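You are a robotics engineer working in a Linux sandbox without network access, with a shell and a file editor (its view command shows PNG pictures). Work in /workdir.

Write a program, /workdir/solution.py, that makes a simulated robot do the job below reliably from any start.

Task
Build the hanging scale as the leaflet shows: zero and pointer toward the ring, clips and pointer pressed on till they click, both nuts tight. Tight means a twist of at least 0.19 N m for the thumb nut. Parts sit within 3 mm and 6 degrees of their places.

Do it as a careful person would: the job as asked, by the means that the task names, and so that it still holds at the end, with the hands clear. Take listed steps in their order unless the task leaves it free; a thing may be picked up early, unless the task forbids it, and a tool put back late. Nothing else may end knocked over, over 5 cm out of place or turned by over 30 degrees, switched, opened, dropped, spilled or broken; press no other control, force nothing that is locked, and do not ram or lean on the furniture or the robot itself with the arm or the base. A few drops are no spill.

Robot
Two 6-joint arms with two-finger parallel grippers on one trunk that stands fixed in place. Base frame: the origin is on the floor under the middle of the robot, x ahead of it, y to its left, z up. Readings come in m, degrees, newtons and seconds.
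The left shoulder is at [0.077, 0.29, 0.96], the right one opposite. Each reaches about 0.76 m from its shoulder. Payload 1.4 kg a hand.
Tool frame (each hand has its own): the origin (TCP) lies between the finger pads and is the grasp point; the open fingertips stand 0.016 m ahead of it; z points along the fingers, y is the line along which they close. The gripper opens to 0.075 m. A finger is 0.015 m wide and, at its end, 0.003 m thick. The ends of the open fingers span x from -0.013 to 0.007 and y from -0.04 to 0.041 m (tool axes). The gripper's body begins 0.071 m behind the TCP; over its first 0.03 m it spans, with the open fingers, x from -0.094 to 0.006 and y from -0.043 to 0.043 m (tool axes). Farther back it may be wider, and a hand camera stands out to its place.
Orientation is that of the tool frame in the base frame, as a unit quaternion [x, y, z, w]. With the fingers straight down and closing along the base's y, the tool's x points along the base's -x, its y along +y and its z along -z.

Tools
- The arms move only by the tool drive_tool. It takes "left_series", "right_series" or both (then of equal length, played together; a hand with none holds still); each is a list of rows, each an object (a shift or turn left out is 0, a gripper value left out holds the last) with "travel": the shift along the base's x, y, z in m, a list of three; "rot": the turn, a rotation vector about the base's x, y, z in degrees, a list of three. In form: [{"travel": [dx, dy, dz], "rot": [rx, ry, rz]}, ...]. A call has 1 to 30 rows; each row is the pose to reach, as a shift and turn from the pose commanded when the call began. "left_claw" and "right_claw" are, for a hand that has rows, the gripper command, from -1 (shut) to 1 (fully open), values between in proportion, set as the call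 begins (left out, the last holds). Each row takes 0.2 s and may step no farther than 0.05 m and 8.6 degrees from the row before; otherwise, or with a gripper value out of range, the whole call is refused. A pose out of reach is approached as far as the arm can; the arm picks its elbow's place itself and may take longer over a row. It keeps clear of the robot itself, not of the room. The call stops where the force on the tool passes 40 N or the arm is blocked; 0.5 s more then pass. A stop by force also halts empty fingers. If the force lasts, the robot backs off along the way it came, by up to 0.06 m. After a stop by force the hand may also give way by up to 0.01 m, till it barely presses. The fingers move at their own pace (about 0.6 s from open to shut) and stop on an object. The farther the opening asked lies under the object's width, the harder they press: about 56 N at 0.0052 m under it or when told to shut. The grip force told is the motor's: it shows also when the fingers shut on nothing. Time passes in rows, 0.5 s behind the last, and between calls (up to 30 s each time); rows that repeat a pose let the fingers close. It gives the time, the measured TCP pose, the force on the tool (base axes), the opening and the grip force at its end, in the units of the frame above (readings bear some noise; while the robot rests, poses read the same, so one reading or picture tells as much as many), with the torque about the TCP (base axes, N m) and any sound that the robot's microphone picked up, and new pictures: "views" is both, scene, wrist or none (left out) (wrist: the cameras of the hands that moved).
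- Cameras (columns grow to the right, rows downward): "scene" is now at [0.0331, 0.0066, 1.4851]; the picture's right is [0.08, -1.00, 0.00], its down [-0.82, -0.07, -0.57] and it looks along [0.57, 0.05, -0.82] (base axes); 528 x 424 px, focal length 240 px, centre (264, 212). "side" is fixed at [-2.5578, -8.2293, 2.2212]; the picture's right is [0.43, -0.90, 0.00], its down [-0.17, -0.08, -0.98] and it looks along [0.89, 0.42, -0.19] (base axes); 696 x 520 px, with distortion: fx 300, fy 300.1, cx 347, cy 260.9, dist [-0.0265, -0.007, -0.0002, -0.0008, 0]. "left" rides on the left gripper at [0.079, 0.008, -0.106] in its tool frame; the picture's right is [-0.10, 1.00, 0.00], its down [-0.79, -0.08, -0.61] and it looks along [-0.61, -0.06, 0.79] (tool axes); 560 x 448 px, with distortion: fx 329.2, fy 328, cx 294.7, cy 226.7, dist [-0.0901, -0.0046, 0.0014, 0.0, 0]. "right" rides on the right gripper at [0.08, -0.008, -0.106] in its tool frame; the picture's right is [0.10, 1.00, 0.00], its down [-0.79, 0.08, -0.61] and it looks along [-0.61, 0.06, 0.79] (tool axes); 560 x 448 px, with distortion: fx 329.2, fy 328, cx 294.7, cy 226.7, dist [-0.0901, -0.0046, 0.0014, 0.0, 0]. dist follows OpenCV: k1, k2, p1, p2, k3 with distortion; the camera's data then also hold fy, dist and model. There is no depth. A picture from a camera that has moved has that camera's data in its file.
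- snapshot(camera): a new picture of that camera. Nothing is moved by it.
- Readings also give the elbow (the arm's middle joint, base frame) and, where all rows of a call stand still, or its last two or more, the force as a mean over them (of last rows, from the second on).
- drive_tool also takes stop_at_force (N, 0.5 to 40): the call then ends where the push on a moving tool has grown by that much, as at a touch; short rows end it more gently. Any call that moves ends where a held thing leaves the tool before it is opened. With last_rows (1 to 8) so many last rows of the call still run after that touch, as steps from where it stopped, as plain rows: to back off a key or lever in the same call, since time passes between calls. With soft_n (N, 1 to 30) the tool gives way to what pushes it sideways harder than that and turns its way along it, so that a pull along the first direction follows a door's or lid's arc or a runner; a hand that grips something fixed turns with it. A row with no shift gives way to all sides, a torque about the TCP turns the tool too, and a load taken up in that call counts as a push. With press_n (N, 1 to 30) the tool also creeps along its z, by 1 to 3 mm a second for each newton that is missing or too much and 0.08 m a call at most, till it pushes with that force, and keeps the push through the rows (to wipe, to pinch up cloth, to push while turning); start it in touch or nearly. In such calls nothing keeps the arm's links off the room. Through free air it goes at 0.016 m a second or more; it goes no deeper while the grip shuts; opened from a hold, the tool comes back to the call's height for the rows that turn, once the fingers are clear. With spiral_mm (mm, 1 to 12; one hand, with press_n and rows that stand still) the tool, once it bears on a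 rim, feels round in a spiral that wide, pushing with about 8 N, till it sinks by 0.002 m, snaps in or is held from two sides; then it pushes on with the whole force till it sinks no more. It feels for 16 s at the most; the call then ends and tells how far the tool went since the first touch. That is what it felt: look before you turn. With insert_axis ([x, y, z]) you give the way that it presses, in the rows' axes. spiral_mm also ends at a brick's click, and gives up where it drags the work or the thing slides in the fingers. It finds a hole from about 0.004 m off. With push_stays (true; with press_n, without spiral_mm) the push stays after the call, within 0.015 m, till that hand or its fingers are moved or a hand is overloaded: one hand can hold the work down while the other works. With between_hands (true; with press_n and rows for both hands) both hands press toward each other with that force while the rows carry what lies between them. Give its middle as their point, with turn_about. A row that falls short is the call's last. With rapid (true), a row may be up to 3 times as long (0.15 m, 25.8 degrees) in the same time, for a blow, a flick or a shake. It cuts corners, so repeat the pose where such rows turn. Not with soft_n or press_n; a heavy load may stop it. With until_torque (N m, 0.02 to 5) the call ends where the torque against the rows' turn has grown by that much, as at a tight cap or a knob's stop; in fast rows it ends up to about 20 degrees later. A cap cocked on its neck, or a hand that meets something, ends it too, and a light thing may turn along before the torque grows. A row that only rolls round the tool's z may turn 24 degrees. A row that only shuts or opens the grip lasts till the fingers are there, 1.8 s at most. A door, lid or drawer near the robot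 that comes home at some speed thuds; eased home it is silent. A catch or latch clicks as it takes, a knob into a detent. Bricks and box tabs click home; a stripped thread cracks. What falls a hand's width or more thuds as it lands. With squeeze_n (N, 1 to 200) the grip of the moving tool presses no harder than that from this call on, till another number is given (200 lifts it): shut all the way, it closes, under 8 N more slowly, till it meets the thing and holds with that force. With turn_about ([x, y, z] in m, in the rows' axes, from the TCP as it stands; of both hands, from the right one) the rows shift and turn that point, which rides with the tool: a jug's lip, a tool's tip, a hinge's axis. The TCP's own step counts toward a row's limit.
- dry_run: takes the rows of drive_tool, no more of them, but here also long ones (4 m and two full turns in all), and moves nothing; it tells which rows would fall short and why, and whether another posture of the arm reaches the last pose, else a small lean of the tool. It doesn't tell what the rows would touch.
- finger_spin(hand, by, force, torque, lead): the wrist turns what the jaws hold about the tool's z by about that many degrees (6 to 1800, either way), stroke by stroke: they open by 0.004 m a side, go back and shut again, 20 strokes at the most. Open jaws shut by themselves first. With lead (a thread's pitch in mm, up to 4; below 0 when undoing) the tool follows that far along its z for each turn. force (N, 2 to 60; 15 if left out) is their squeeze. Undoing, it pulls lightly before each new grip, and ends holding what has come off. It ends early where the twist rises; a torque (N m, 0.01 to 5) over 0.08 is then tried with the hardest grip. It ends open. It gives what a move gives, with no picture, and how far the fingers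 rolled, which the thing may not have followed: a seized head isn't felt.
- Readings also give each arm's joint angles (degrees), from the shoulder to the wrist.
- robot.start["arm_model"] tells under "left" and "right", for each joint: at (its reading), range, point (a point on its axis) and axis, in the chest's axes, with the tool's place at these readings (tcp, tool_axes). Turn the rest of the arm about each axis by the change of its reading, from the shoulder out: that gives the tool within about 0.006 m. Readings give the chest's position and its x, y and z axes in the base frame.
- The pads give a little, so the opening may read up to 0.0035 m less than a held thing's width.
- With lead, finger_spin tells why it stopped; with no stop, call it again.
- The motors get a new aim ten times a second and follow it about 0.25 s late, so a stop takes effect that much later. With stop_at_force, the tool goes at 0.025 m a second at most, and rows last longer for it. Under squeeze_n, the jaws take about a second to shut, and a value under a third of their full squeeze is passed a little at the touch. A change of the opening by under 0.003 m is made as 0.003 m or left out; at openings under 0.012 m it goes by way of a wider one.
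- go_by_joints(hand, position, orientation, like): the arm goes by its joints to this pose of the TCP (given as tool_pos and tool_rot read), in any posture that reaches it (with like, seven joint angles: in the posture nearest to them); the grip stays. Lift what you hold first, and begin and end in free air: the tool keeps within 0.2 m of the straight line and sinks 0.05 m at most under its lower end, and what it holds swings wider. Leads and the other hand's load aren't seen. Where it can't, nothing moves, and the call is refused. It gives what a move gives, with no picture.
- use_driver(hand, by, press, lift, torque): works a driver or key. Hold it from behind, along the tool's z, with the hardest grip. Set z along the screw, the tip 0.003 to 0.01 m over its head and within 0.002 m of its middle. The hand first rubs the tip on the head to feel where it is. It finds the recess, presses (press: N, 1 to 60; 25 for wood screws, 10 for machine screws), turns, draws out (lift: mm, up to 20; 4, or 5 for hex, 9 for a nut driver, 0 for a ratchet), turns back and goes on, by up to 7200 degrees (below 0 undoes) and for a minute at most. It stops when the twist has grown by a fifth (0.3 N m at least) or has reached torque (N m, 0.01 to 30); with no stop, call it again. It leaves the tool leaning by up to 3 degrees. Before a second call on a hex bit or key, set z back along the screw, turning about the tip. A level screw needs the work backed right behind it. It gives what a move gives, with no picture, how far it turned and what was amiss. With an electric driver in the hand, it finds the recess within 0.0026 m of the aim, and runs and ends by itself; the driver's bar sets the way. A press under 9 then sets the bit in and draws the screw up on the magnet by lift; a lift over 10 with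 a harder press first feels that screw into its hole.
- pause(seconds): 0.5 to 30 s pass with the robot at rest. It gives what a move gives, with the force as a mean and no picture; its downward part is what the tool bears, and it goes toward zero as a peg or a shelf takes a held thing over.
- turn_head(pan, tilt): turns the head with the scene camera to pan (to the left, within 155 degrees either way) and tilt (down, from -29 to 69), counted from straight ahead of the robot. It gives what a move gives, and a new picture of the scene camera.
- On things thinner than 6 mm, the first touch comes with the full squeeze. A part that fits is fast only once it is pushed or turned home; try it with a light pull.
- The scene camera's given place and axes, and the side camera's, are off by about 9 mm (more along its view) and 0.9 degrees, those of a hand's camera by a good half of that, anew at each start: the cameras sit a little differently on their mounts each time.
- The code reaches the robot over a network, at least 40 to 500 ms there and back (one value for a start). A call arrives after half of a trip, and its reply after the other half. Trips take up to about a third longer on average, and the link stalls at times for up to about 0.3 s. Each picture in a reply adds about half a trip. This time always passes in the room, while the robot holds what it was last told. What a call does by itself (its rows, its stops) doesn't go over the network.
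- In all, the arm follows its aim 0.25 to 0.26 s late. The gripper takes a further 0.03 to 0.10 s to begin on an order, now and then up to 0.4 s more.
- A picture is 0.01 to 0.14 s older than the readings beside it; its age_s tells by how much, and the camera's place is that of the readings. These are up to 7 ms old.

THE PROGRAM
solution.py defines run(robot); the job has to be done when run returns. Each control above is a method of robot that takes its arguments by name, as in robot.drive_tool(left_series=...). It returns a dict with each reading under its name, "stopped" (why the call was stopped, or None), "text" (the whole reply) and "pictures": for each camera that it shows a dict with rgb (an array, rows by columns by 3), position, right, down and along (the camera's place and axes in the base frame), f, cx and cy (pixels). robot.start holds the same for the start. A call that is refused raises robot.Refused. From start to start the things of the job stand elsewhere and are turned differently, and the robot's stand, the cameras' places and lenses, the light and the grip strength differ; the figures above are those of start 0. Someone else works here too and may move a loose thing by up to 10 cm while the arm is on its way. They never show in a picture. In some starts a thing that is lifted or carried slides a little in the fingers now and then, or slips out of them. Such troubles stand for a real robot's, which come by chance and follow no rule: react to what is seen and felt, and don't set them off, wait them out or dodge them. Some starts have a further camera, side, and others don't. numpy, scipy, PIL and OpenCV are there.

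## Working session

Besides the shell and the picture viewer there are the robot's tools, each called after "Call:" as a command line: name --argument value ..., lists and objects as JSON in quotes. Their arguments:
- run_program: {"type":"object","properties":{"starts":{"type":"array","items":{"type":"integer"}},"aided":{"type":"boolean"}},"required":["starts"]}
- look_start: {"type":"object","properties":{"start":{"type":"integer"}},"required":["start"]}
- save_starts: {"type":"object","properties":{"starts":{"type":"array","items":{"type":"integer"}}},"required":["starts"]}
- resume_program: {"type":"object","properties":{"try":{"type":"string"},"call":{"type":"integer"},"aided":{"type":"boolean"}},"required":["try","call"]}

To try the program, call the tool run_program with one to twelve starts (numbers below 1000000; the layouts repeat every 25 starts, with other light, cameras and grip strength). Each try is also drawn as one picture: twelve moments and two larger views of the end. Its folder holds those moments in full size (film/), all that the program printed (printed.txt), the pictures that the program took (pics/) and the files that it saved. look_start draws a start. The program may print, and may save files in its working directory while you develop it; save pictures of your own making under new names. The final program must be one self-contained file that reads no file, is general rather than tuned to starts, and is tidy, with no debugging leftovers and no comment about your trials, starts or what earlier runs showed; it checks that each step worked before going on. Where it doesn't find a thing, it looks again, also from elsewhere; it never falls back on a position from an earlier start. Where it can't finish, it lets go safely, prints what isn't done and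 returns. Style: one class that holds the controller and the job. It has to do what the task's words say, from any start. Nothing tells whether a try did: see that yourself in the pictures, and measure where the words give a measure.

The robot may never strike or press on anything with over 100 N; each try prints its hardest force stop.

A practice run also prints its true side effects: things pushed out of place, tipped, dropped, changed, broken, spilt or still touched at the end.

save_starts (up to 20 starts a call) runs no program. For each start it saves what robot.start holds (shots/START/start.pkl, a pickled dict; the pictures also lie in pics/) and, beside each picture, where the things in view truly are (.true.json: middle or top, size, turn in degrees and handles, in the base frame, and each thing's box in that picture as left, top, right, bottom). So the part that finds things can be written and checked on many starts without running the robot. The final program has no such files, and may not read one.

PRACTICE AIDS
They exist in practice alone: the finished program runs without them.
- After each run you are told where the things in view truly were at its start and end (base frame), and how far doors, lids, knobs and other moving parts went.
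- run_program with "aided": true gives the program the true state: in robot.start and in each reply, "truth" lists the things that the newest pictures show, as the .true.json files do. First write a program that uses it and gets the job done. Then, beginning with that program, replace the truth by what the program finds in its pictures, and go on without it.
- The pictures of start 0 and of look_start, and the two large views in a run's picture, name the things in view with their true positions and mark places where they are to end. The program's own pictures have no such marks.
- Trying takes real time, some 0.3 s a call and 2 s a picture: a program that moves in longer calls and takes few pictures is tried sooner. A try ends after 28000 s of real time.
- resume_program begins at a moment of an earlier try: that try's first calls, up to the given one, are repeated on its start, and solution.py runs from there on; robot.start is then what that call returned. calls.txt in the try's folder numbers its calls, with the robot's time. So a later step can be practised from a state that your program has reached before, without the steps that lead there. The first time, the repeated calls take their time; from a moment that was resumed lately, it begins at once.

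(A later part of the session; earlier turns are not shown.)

```bash
cd /workdir && ls && wc -l src/*.py
```

```text
adds.py
base.py
bias.py
build.py
calib.pkl
calib.py
calib2.py
caseT.pkl
cl.py
crop.py
det.py
dev.py
dims.py
dry.py
dt.py
ed.py
ed10.py
ed6.py
ed7.py
ed8.py
ed9.py
exp
ffit.py
fitall.py
grid.py
hold.py
kin.py
lg.py
models.py
mont.py
o1.txt
o2.txt
off.py
ov.py
p8_old.py
params.pkl
pics
pin.py
refit.py
runs
shapefit.py
shots
showstep.py
solution.py
src
st.py
start0
sub.py
t.py
t1.py
t2.py
t3.py
t4.py
tile.py
tr.py
v
vis.py
   124 src/dbg.py
     4 src/end.py
   378 src/p1.py
   203 src/p2.py
   126 src/p3.py
   308 src/p4.py
   232 src/p5.py
   183 src/p6.py
   237 src/p7.py
   239 src/p8.py
  2034 total
```

```bash
cd /workdir && cat dry.py && cat src/p6.py
```

```text
# dry.py layouts.. : the planner alone, with perfect execution. env JOG=1 moves parts at random
exec(open('/workdir/off.py').read())
class Dry(ScaleBuilder):
    def seek(s,t): pass
    def mark_case(s,h): pass
    def measure_arm(s,*a): pass
    def take(s,t,hand,g): t.update(grasp=g,h=hand); s.note.append('%s%d'%(hand[0],slant(t['T']@s.grasps[t['kind']]['tool'][g],UP))); return True
    def put(s,t,goal): t['T']=goal; s.note.append('>')
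    def make_way(s,h): pass
    def travel(s,*a): pass
    def settle(s,*a): pass
    def lift(s,*a): pass
    def spy(s,*a): return True
    def bear(s,hand,path,*a): s.note.append('D%d/%d'%(length(path[-1][:3,3]-path[0][:3,3])*1e3,slant(path[0],UP)))
    def fit_part(s,kind,index):
        final=s.seating(kind,index,s.case['T'][None])[0]
        t=min((t for t in s.loose() if t['kind']==kind),key=lambda t:s.route(t,final.min(0))[0]); s.fetch(t,final.min(0))
        c=final[:,HANDS.index(t['h']),t['grasp']]; t['seat']=alike(kind,SEATS[kind][index])[c.argmin()]
        T=s.pose(t)@s.grasps[kind]['tool'][t['grasp']]; s.note.append('=%d,%d'%(slant(T,UP),arm_angles(s.root[t['h']],raised(T,.015))[1]*1e3))
for L in map(int,sys.argv[1:]):
    s=synth(L); s.__class__=Dry; s.site=None; s.bare=s.top; s.note=[]; t0=time.time()
    try:
        s.move_case(ORDER); s.note.append('[%d %d %d]'%(*s.site[:2,3]*1e3,heading(s.site)))
        for k,i in ORDER: s.note.append(' '+k[:3]+':'); s.fit_part(k,i)
    except Exception as e: s.note.append(' FAIL '+repr(e))
    print(L,''.join(s.note),'%ds'%(time.time()-t0),flush=True)

    # ------------------------------------------------------------ planning

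    def room(self, kind, tools, H, spare):
        """The cost of the gripper's nearness to things, for tool poses (rows) of each grasp (columns); nan: not asked for."""
        cost, widths = np.full(tools.shape[:2], np.inf), self.grasps[kind]['width']
        tight, loose = cv2.dilate(H, disc(1)), cv2.dilate(H, disc(4))
        for width in np.unique(widths):
            points, asked = gripper_points(max(width + spare, 13 * MM)), np.isfinite(tools[..., 0, 0]) & (widths == width)
            asked[asked] = clearance(tight, tools[asked], points) > 0
            margin = clearance(loose, tools[asked], points - np.outer(points[:, 2] < -0.03, (0, 0, -0.006)))
            cost[asked] = 1.5 * (margin < 0)
        return cost

    def handling(self, kind, poses, H):
        """The cost of taking or leaving a part in these poses, by pose, hand and grasp."""
        tools = poses[:, None] @ self.grasps[kind]['tool']
        cost = np.stack([np.maximum(self.strain(hand, tools), self.strain(hand, raised(tools, 0.02))) for hand in HANDS], 1)
        cost += (np.maximum(slant(tools, GAZE) - 55, 0)[:, None] / 20) ** 2 + self.grasps[kind]['cost'] / 2
        tools[np.isinf(cost).all(1) | (tools[..., 2, 2] > -0.5)] = np.nan
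        cost += (np.abs(poses[:, None, None, 1, 3]) - 0.45).clip(0) / 0.1
        return cost + self.room(kind, tools, H, SPARE)[:, None]

    def seat_room(self, kind, seat):
        """The cost, apart from the arms, of each grasp for fitting a part; by its alike poses in the case."""
        place, before = frame((0.5, 0, 0)), ORDER[:[k for k, _ in ORDER].index(kind) + (kind in ('spring', 'clip', 'nut'))]
        H = height_map([(SHAPES['case'], place)] + [(SHAPES[k], place @ SEATS[k][i]) for k, i in before if (k, i) != (kind, seat)], 0)
        poses = alike(kind, SEATS[kind][seat])
        tools = poses[:, None] @ self.grasps[kind]['tool']
        tilt = slant(tools, UP)
        cost = (np.maximum(slant(tools, GAZE) - 37, 0) / 8) ** 2 + (tilt / (15 if kind in CLICKING else 25)) ** 2 + self.grasps[kind]['cost'] / 2
        tools[tilt > 40] = np.nan
        return poses, cost + self.room(kind, place @ tools, H, 6 * MM)

    def seating(self, kind, seat, cases):
        """The cost of fitting a part, by the case's pose, the part's alike pose, hand and grasp."""
        if (kind, seat) not in self.seats:
            self.seats[kind, seat] = self.seat_room(kind, seat)
        poses, fixed = self.seats[kind, seat]
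        i, g = np.nonzero(np.isfinite(fixed))
        tools, cost = cases[:, None] @ (poses[i] @ self.grasps[kind]['tool'][g]), np.full((len(cases), len(poses), 2, fixed.shape[1]), np.inf, np.float32)
        for k, hand in enumerate(HANDS):
            cost[:, i, k, g] = fixed[i, g] + 3.5 * self.strain(hand, raised(tools, 0.025))
        return cost

    def spinning(self, index, cases):
        """The cost of turning a nut on its stud, by the case's pose, hand, length of stroke and first pose."""
        strain = np.stack([self.strain(hand, cases[:, None] @ SEATS['nut'][index] @ SPINS) for hand in HANDS], 1)
        return np.stack([np.mean([np.roll(strain, -k, 2) for k in range(n + 1)], 0) + 16 / n - 1 for n in STROKES], 2)

    def resting(self, thing):
        """A thing's pose, raised if it was seen lower than the bench. A round part is laid exactly on what is under it."""
        kind, T = thing['kind'], thing['T']
        if kind not in ROUND:
            return raised(T, max(0, self.bench - carry(T, POINTS[kind])[:, 2].min()))
        axis, centre = unit(T[:3, 2] * ((0, 0, 1) if abs(T[2, 2]) > 0.7 else (1, 1, 0))), middle(kind, T)
        T = frame(centre) @ twist(np.r_[0, 0, 0, np.cross(T[:3, 2], axis)]) @ frame(-centre) @ T
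        floor = np.median(self.ground()[cells(footprint(kind, T))])
        sunk = floor - carry(T, POINTS[kind])[:, 2].min()
        return raised(T, sunk) if -7 * MM < sunk < 12 * MM else thing['T']

    def inward(self):
        """For each square of the chart, how far it lies from the bench's edge."""
        return cv2.distanceTransform(np.uint8(self.top), cv2.DIST_L2, 3) * 4 * CELL

    def reaches(self, xy):
        return np.array([length(xy - self.root[hand][:2]) for hand in HANDS])

    def free_places(self, kind, rest, H):
        """Poses in which a part can be put down on the bench with room around it: some for each hand, some for both."""
        bare = np.uint8(self.bare & (H[cells(CHART)] < self.bench + MM))
        inward, room = self.inward(), cv2.distanceTransform(bare, cv2.DIST_L2, 3) * 4 * CELL
        grid = CHART[::4, ::4][(inward[::4, ::4] > 0.045) & (self.reaches(CHART[::4, ::4]).min(0) < 0.58)]
        i, j = np.array(cells(grid[:, None] + footprint(kind, rest))) // 4
        free = (room[i, j].min(1) > 0.014) & (inward[i, j].min(1) > 0.02)
        merit, picked = np.minimum(room[i, j].min(1), 0.05) - 0.3 * (np.abs(grid[:, 1]) - 0.45).clip(0), np.zeros((0, 2))
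        for most, reach in zip((4, 9, 14), (self.reaches(grid).max(0), *self.reaches(grid))):
            for xy in grid[free][np.argsort((0.3 * np.abs(reach - 0.39) - merit)[free])]:
                if len(picked) < most and (length(picked - xy) > 0.055).all():
                    picked = np.vstack([picked, xy])
        return frame(np.c_[picked, np.full(len(picked), self.bench)]) @ rest

    def stopovers(self, kind, H):
        """Poses on the bench where a part can change hands or grasps: each as its alike poses, and their handling costs."""
        H, stops = cv2.dilate(np.maximum(H, height_map([(SITE, self.site)], 0)), disc(2)), []
        for rest in rests(kind, 30):
            poses = np.array([alike(kind, T) for T in self.free_places(kind, rest, H)])
            if len(poses):
                cost = self.handling(kind, poses.reshape(-1, 4, 4), H)
                stops += zip(poses, np.float32(cost).reshape(*poses.shape[:2], *cost.shape[1:]))
        return stops

    def route(self, thing, final, direct=True):
        """The first move of the best way to the final costs (by hand and grasp): its cost, hand, grasp, and the part's
        pose before and after; the last is None if the move is the final one."""
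        kind, H = thing['kind'], self.terrain([thing])
        poses = alike(kind, self.resting(thing))
        first, via, straight = self.handling(kind, poses, H) + thing['misses'], final + np.inf, final + (0 if direct else np.inf)
        if kind != 'case' and (first + straight).min() > first.min() + final.min() + STOPOVER:
            stops = self.stopovers(kind, H)
            through = np.array([cost.min(0) for _, cost in stops]).reshape(-1, *final.shape)
            for _ in range(3 if kind in ROUND else 2):
                rest = (through + np.minimum(final, via)).min((1, 2)) + STOPOVER
                via = (through + rest[:, None, None]).min(0, initial=np.inf)
        total = first + np.minimum(straight, via)
        i, hand, grasp = np.unravel_index(total.argmin(), total.shape)
        goal = None
        if via[hand, grasp] < straight[hand, grasp]:
            goals, costs = stops[(through[:, hand, grasp] + rest).argmin()]
            goal = goals[costs[:, hand, grasp].argmin()]
        return total.min(), HANDS[hand], grasp, poses[i], goal

    def in_the_way(self, thing, spots):
        """Whether a loose part lies too near to the scale, for each of some poses of the case."""
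        x, y = np.abs((inv(spots) @ np.pad(footprint(thing['kind'], thing['T']), ((0, 0), (0, 2)), constant_values=1).T)[:, :2]).swapaxes(0, 1)
        return ((np.hypot(x, y) < 0.108) | (x < 0.03) & (y < 0.152) | (y < 0.032) & (x < 0.138)).any(1)

    def work_spot(self, steps):
        """The pose of the case on the bench that suits these steps best."""
        loose = self.loose()
        H = self.terrain(loose + [self.case])
        grid = CHART[::2, ::4][self.inward()[::2, ::4] > 0.06]
        grid = grid[(self.reaches(grid).min(0) < 0.52) & (self.reaches(grid).max(0) < 0.7)]
        grid = grid[self.level() | (length(grid - self.case['T'][:2, 3]) > 0.19)]
        spots = (frame(np.c_[grid, np.full(len(grid), self.bench)])[:, None] @ turn('z', np.arange(0, 360, 15))).reshape(-1, 4, 4)
        shape = np.vstack([POINTS['case']] + [carry(SEATS[kind][0], POINTS[kind]) for kind in ('hook bar', 'hanger')])
        spots = spots[clearance(cv2.dilate(H, disc(7)), spots, shape[length(shape[:, :2]) > 0.084] + 0.5 * MM * UP) > 0]
        cost = (0.085 - self.inward()[tuple(np.array(cells(spots[:, :2, 3])) // 4)]).clip(0) / 0.012
        cost += CLEARING * sum(self.in_the_way(thing, spots) for thing in loose)
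        for kind, seat in steps:
            takes = [self.handling(kind, alike(kind, self.resting(t)), H).min(0) for t in loose if t['kind'] == kind]
            take = takes[seat % len(takes)]
            take = np.minimum(take - min(take.min(), 99), STOPOVER + 2)
            for n in range(0, len(spots), 100):
                some = spots[n:n + 100]
                cost[n:n + 100] += np.minimum((self.seating(kind, seat, some) + take).min((1, 2, 3)), 99)
                if kind == 'nut':
                    stud = (some @ SEATS[kind][seat])[:, :2, 3]
                    overhang = cv2.distanceTransform(np.uint8(~self.top), cv2.DIST_L2, 3)[tuple(np.array(cells(stud)) // 4)] * 4 * CELL
                    cost[n:n + 100] += np.minimum(self.spinning(seat, some).min((1, 2, 3)), 30) + overhang / 0.02
        best = np.argsort(cost)[:400]
        cost = cost[best] + (self.handling('case', self.resting(self.case)[None], H) + self.handling('case', spots[best], H)).min((1, 2))
        if not np.isfinite(cost.min(initial=np.inf)):
            raise RuntimeError('there is no place to work at')
        return spots[best[cost.argmin()]]

    def drags(self, thing):
        """Ways to draw a part along under a fingertip: hand, the tool's first and last pose, the part's pose after, cost."""
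        kind, T = thing['kind'], self.resting(thing)
        H, own = cv2.dilate(self.terrain([thing]), disc(3)), height_map([(SHAPES[kind], T)], self.bench)
        wide, points = cv2.dilate(H, disc(5)), gripper_points(0)
        wide += np.where(wide > self.bench + MM, 8 * MM, 2 * MM)
        tips, body = points[points[:, 2] > 0.011], points[points[:, 2] < -0.053]

        def free(tools):
            return (clearance(H, tools, points) > 0) & (clearance(wide, tools, body) > 0)

        def crowded(pose):
            return (H[cells(footprint(kind, pose))] > carry(T, POINTS[kind])[:, 2].min() + 3 * MM).mean()

        handles = carry(T, np.unique([p[:3] for p in PINCHES[kind] + HANDLES.get(kind, [])], axis=0) * MM)
        handles[:, 2] = cv2.dilate(own, disc(3))[cells(handles[:, :2])]
        for hand in HANDS:
            for handle in handles[length(handles - self.root[hand]) < 0.8]:
                way = np.degrees(np.arctan2(*(handle - self.root[hand])[1::-1]))
                tools = turn('z', way) @ PRODS
                lows = tips @ np.swapaxes(tools[:, :3, :3], 1, 2)
                low = lows[..., 2] < lows[..., 2].min(1, keepdims=True) + MM
                tools[:, :3, 3] = handle - (lows * low[..., None]).sum(1) / low.sum(1)[:, None]
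                cost = self.strain(hand, tools) + (slant(tools, UP) / 45) ** 2 + 5 * sum(length(p - handle) < 0.025 for p in thing['drawn'])
                tools, cost = tools[np.isfinite(cost)], cost[np.isfinite(cost)]
                good = free(tools) & (clearance(own, tools, points) > -1.5 * MM)
                order = np.argsort(cost[good])[:12]
                tools, cost = tools[good][order], cost[good][order]
                for angle in np.radians(way + 180 + np.arange(-90, 91, 22.5)) if len(tools) else ():
                    step, after, at, ok = 0.015 * np.array([np.cos(angle), np.sin(angle), 0]), T, handle, np.ones(len(tools), bool)
                    for n in range(1, 11):
                        after, at, ends = trailed(kind, after, at, step), at + step, frame(n * step) @ tools
                        ok &= np.isfinite(self.strain(hand, ends)) & free(ends)
                        if not ok.any() or crowded(after) > crowded(T) * (n < 3) or not self.on_bench(middle(kind, after), 0.05):
                            break
                        if n % 2 == 0 and not crowded(after):
                            yield hand, tools[ok][0], ends[ok][0], after, cost[ok][0] + 0.1 * n
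```

```bash
cd /workdir && cat src/p7.py
```

```text
    # ------------------------------------------------------------ taking, putting and drawing things

    def grip(self, hand, opening):
        self.drive(hand, [self.tool(hand)] * 2, opening)

    def lift(self, hand, height):
        self.settle(hand, raised(self.tool(hand), height), 2 * MM, 2)

    def lower(self, hand, goal, beyond):
        """Goes slowly down to a pose and tries to go beyond, so as to bear lightly on what it meets. Gives the height left."""
        end = raised(goal, -beyond)
        self.drive(hand, self.within_reach(hand, np.array([*self.straight(self.tool(hand), end, 0.004), end])))
        return self.tool(hand)[2, 3] - goal[2, 3]

    def press(self, hand, force, depth, **options):
        """Lets the tool creep straight down, through about that depth of free air, till it bears with a force."""
        self.drive(hand, [self.tool(hand)] * min(5 + int(depth / 0.0016), 30), press_n=force, insert_axis=[0, 0, -1], **options)

    def seek(self, thing):
        """Takes a close look at a loose part, and searches for it if it is no longer there."""
        kind = thing['kind']
        if kind == 'case':
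            return self.seek_case()
        self.forget(thing)
        self.unseen |= length(CHART - middle(kind, thing['T'])[:2]) < 0.13
        self.glance(middle(kind, thing['T']), close_range(kind))
        self.find(kind)
        thing.update(T=self.things[-1]['T'])
        self.things[-1], self.views = thing, []

    def seek_case(self):
        """Looks for the case about where it was, from above, and then from elsewhere."""
        case, ground = self.case, self.ground([self.case])
        for distance in (0.3, 0.36, 0.4, 0.33):
            view = self.glance(middle('case', case['T']), distance)
            guesses = [T for _, poses in self.spot(view, 'case', ground, [case])[:1] for T in poses[0] @ turn('z', [0, 180])] if view else []
            guesses = [case['T']] * bool(view) + [T for T in guesses if T[:3, 0] @ case['T'][:3, 0] > 0]
            fits = [self.see(view, case, (12, 12, 6, 8), 40, T @ turn('z', spin)) for T in guesses for spin in (0, 7, -7)]
            found = max(fits, key=lambda found: found['share'], default=dict(share=0))
            if found['share'] > 0.5:
                case['T'], self.views = found['T'], []
                return
        raise RuntimeError('the case is lost from sight')

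    def spy(self, hand, thing, errors, search):
        """Corrects the pose of a thing on the bench by a picture from where the hand is. Tells whether it showed."""
        if thing['kind'] in ROUND:
            thing['T'], errors = self.resting(thing), (errors[0], 0.3, 0.3, errors[3])
        found = self.see(self.look(hand), thing, errors, search)
        if found['share'] > 0.5:
            poses = alike(thing['kind'], found['T'])
            thing['T'] = poses[length(gap(poses, thing['T'])[:, 3:]).argmin()]
        return found['share'] > 0.5

    def reckon(self, thing, height):
        """Takes a held thing to be at this height, on the same line of sight from the hand's camera."""
        T, tool = self.pose(thing), self.tool(thing['hand'])
        sight = T[:3, 3] - (tool @ self.mount[thing['hand']])[:3, 3]
        thing['hold'] = inv(tool) @ frame(sight * (height - T[2, 3]) / min(sight[2], -0.03)) @ T

    def swivelled(self, thing, turns):
        """The poses of a held thing after these turns between the pads."""
        pivot = frame(TIP - 3 * MM * UP)
        return self.tool(thing['hand']) @ pivot @ turns @ inv(pivot) @ thing['hold']

    def check_lean(self, pinion, view):
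        """Corrects a held pinion's lean by the length of its patch of colour, which tells it better than its edges do."""
        signs = np.float32(coloured(view, 'brass') | coloured(view, 'wood') & (view['light'] < -15)) * 2 - 1
        angles = np.arange(-22.5, 23, 1.5)
        poses = self.swivelled(pinion, turn('y', angles))
        scores = np.array([match(view, signs, 'pinion', inv(self.camera(view)) @ T, 14)[0] for T in poses])
        if scores.max() > max(scores[np.abs(angles) < 4].max() + 0.02, 0.72):
            pinion.update(hold=inv(self.tool(pinion['hand'])) @ poses[scores.argmax()], share=1.0)

    def check_hold(self, thing, view, play=1.5 * MM):
        """Corrects how a thing sits in the fingers by a view. Tells whether it is still there."""
        if thing['kind'] == 'pinion':
            self.check_lean(thing, view)
        hand, kind, T = thing['hand'], thing['kind'], self.pose(thing)
        lean = 1 if kind in ('dial', 'cover') else 0.05
        found = self.see(view, thing, (0.3, 0.3, lean, 0.5))
        if found['share'] < 0.95 * thing['share']:
            found = max(found, self.see(view, thing, (2, 1.5, lean, 2), 8), key=lambda f: f['share'] + 0.06 * (f is found))
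        if found['share'] < {'clip': 0, 'pinion': 0.35, 'nut': 0.5}.get(kind, 0.8 * thing['share']):
            turns = np.vstack([turn('y', [0, 6, -6, 15, -15]), turn('z', [5, -5])])[:5 if kind in ROUND else 7]
            tries = [self.see(view, thing, (3, 3, 5, 4), 16, guess) for guess in self.swivelled(thing, turns)]
            signs = self.signs(view, MATERIALS[SHAPES[kind][0]['material']], [thing])
            found = max([found] + tries, key=lambda f: f['share'] + 2 * match(view, signs, kind, f['seen'], 0)[0] + 0.15 * (f is found))
        if found['share'] > 0.35:
            thing.update(hold=inv(self.tool(hand)) @ found['T'], share=max(found['share'], 0.6))
            x = gap(T, found['T'])
            if length(np.cross(x[:3], unit(T[:3, 3] - self.camera(view)[:3, 3]))) < play and length(x[3:]) < ASKEW and kind != 'cover':
                self.reckon(thing, T[2, 3])
        return found['share'] > 0.35 and self.opening(hand) > 0.7 * MM

    def take(self, thing, hand, grasp):
        """Picks a thing up. Tells whether it is in the hand; if not, its place has been looked at anew."""
        kind = thing['kind']
        G, width = self.grasps[kind]['tool'][grasp], self.grasps[kind]['width'][grasp]
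        self.make_way(hand)
        self.travel(hand, raised(thing['T'] @ G, 0.035), width + SPARE)
        if not self.spy(hand, thing, (8, 6, 8, 6) if kind == 'bridge' else (8, 2, 1, 5), 30):
            self.seek(thing)
            return False
        for height in (0.016, 0.014):
            cost = self.handling(kind, self.resting(thing)[None], self.terrain([thing]))[0, HANDS.index(hand), grasp]
            if length(gap(self.tool(hand), thing['T'] @ G)[3:]) > ASKEW or np.isinf(cost) and height > 0.015:
                return False
            self.settle(hand, raised(thing['T'] @ G, height), MM, 2)
            if height > 0.015:
                self.spy(hand, thing, (2, 1.5, 1, 2), 8)
        left = self.lower(hand, thing['T'] @ G, (1 if kind in ROUND + ('case', 'bridge') else 4) * MM)
        if left < 3.5 * MM:
            self.grip(hand, 0)
            if -4.5 * MM < self.opening(hand) - width < 2 * MM:
                tips = carry(self.tool(hand), gripper_points(width))[:, 2].min() - carry(thing['T'], POINTS[kind])[:, 2].min()
                thing.update(hand=hand, hold=inv(self.tool(hand)) @ raised(thing['T'], min(tips, 0)), share=1.0, grasp=grasp)
                self.lift(hand, 0.03)
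                if self.check_hold(thing, self.look(hand), 4 * MM):
                    if length(untwist(thing['hold'] @ G)[3:]) > ASKEW:
                        raise Mishap(f'the {kind} is held the wrong way')
                    return True
                self.lower(hand, thing['T'] @ G, 0)
                thing.update(hand=None)
        self.grip(hand, width + SPARE)
        self.lift(hand, 0.04)
        self.seek(thing)
        self.shun(thing, grasp)
        return False

    def shun(self, thing, grasp):
        """Makes a grasp that has failed, and those like it, dearer."""
        tools = self.grasps[thing['kind']]['tool']
        thing['misses'] = thing['misses'] + 2.0 * (length(gap(tools, tools[grasp]) * (1, 1, 1, 0.02, 0.02, 0.02)) < 0.007)

    def ease(self, hand, left, beyond):
        """Takes back most of the push that lower() left."""
        self.slide_to(hand, raised(self.tool(hand), np.clip(left + beyond - 1.5 * MM, 0, 0.012)))

    def let_go(self, thing):
        """Opens the fingers as far as there is room, and draws them off upward."""
        hand, tool, rise = thing['hand'], self.tool(thing['hand']), 0.06 if thing['kind'] == 'case' else 0.032
        thing.update(T=self.pose(thing), hand=None)
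        H, widths = cv2.dilate(self.terrain(), disc(1)), self.opening(hand) + np.array([18, 14, 11, 8]) * MM
        width = next((w for w in widths if clearance(H, raised(tool, 3 * MM)[None], gripper_points(w))[0] > 0), widths[-1])
        self.grip(hand, max(width, 13 * MM))
        self.drive(hand, self.within_reach(hand, self.straight(self.tool(hand), raised(self.tool(hand), rise), 0.006)))

    def put(self, thing, goal):
        """Puts what a hand holds down on the bench."""
        hand, kind = thing['hand'], thing['kind']
        tool = goal @ self.grasps[kind]['tool'][thing['grasp']]
        hover = (0.035 if kind == 'case' else 0.015) + max(self.bench - carry(tool @ thing['hold'], POINTS[kind])[:, 2].min(), 0)
        self.travel(hand, raised(tool, hover))
        if self.check_hold(thing, self.look(hand)):
            held = tool @ thing['hold']
            x = gap(held, goal) * (1 if kind in ROUND else (1, 1, 0, 0, 0, 1))
            if length(x[3:]) < ASKEW:
                tool = self.within_reach(hand, frame(held[:3, 3]) @ twist(x) @ frame(-held[:3, 3]) @ tool)
        self.settle(hand, raised(tool, hover - 0.005), 1.5 * MM)
        left = self.lower(hand, tool, 4 * MM)
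        self.ease(hand, left, 4 * MM)
        if kind == 'case':
            self.settle(hand, raised(tool, max(left, 0)), 1.5 * MM, 3)
        self.let_go(thing)
        if length(gap(thing['T'], goal)[3:]) < 90 * DEG:
            thing['T'] = goal
        if not self.spy(hand, thing, (6, 2, 1, 5), 20):
            self.seek(thing)

    def draw_near(self, thing):
        """Draws a part that can't be gripped where it lies to a better place, under a fingertip."""
        kind, H = thing['kind'], self.terrain([thing])
        ways = list(self.drags(thing))
        if not ways:
            raise RuntimeError(f'the {kind} is out of reach')
        hand, first, last, after, _ = min(ways, key=lambda way: way[4] + min(
            self.handling(kind, alike(kind, way[3])[::3], H).min(), 50 * self.reaches(middle(kind, way[3])[:2]).min()))
        before = thing['T']
        self.make_way(hand)
        self.travel(hand, raised(first, 0.025), 0)
        if self.spy(hand, thing, (8, 2, 1, 5), 30):
            shift = frame(middle(kind, thing['T']) - middle(kind, before))
            first, last = self.within_reach(hand, shift @ np.array([first, last]))
            for height in (0.008, MM):
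                self.settle(hand, raised(first, height), MM, 2)
            self.bear(hand, [first, *self.straight(first, last, 0.004)], TIP, 4 * unit(last[:3, 3] - first[:3, 3]) - 7 * UP)
            self.lift(hand, 0.03)
            thing['T'] = after
            thing['drawn'].append(first[:3, 3])
        self.seek(thing)

    def fetch(self, thing, final, direct=True):
        """Gets a thing into a hand, in a grasp whose final cost is low. Not direct: puts it aside."""
        for _ in range(12):
            cost, hand, grasp, pose, goal = self.route(thing, final, direct)
            if np.isinf(cost):
                self.draw_near(thing)
                continue
            thing['T'] = pose
            if self.take(thing, hand, grasp):
                if goal is not None:
                    self.put(thing, goal)
                if goal is None or not direct:
                    return
        raise RuntimeError(f"the {thing['kind']} could not be picked up")

    def level(self):
        return self.case['T'][2, 2] > np.cos(2.5 * DEG)

    def move_case(self, steps):
        """Clears a place on the bench where the arms can do these steps, and stands the case there."""
        if self.all('dial')[0]['seat'] is not None:
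            raise RuntimeError('the scale has got out of reach')
        self.site, looked = self.work_spot(steps), False
        while (way := [thing for thing in self.loose() if self.in_the_way(thing, self.site[None])[0]]) or not looked:
            looked = not way
            if way:
                self.fetch(way[0], np.minimum(self.seating(way[0]['kind'], 0, self.site[None])[0].min(0), 20), False)
            for thing in self.loose() if looked and self.level() else ():
                if length(middle(thing['kind'], thing['T']) - self.site[:3, 3]) < 0.25:
                    self.seek(thing)
        for _ in range(4):
            self.fetch(self.case, self.handling('case', self.site[None], self.terrain([self.case]))[0])
            self.put(self.case, self.site)
            x = gap(self.case['T'], self.site)
            if not self.level():
                raise Mishap('something lies under the case')
            if length(x[:2]) < 0.008 and abs(x[5]) < 5 * DEG:
                break
        else:
            raise Mishap('the case could not be stood in its place')
        self.mark_case(0)
        for hand in HANDS:
            self.measure_arm(hand, 3)
        self.site = self.case['T']
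```

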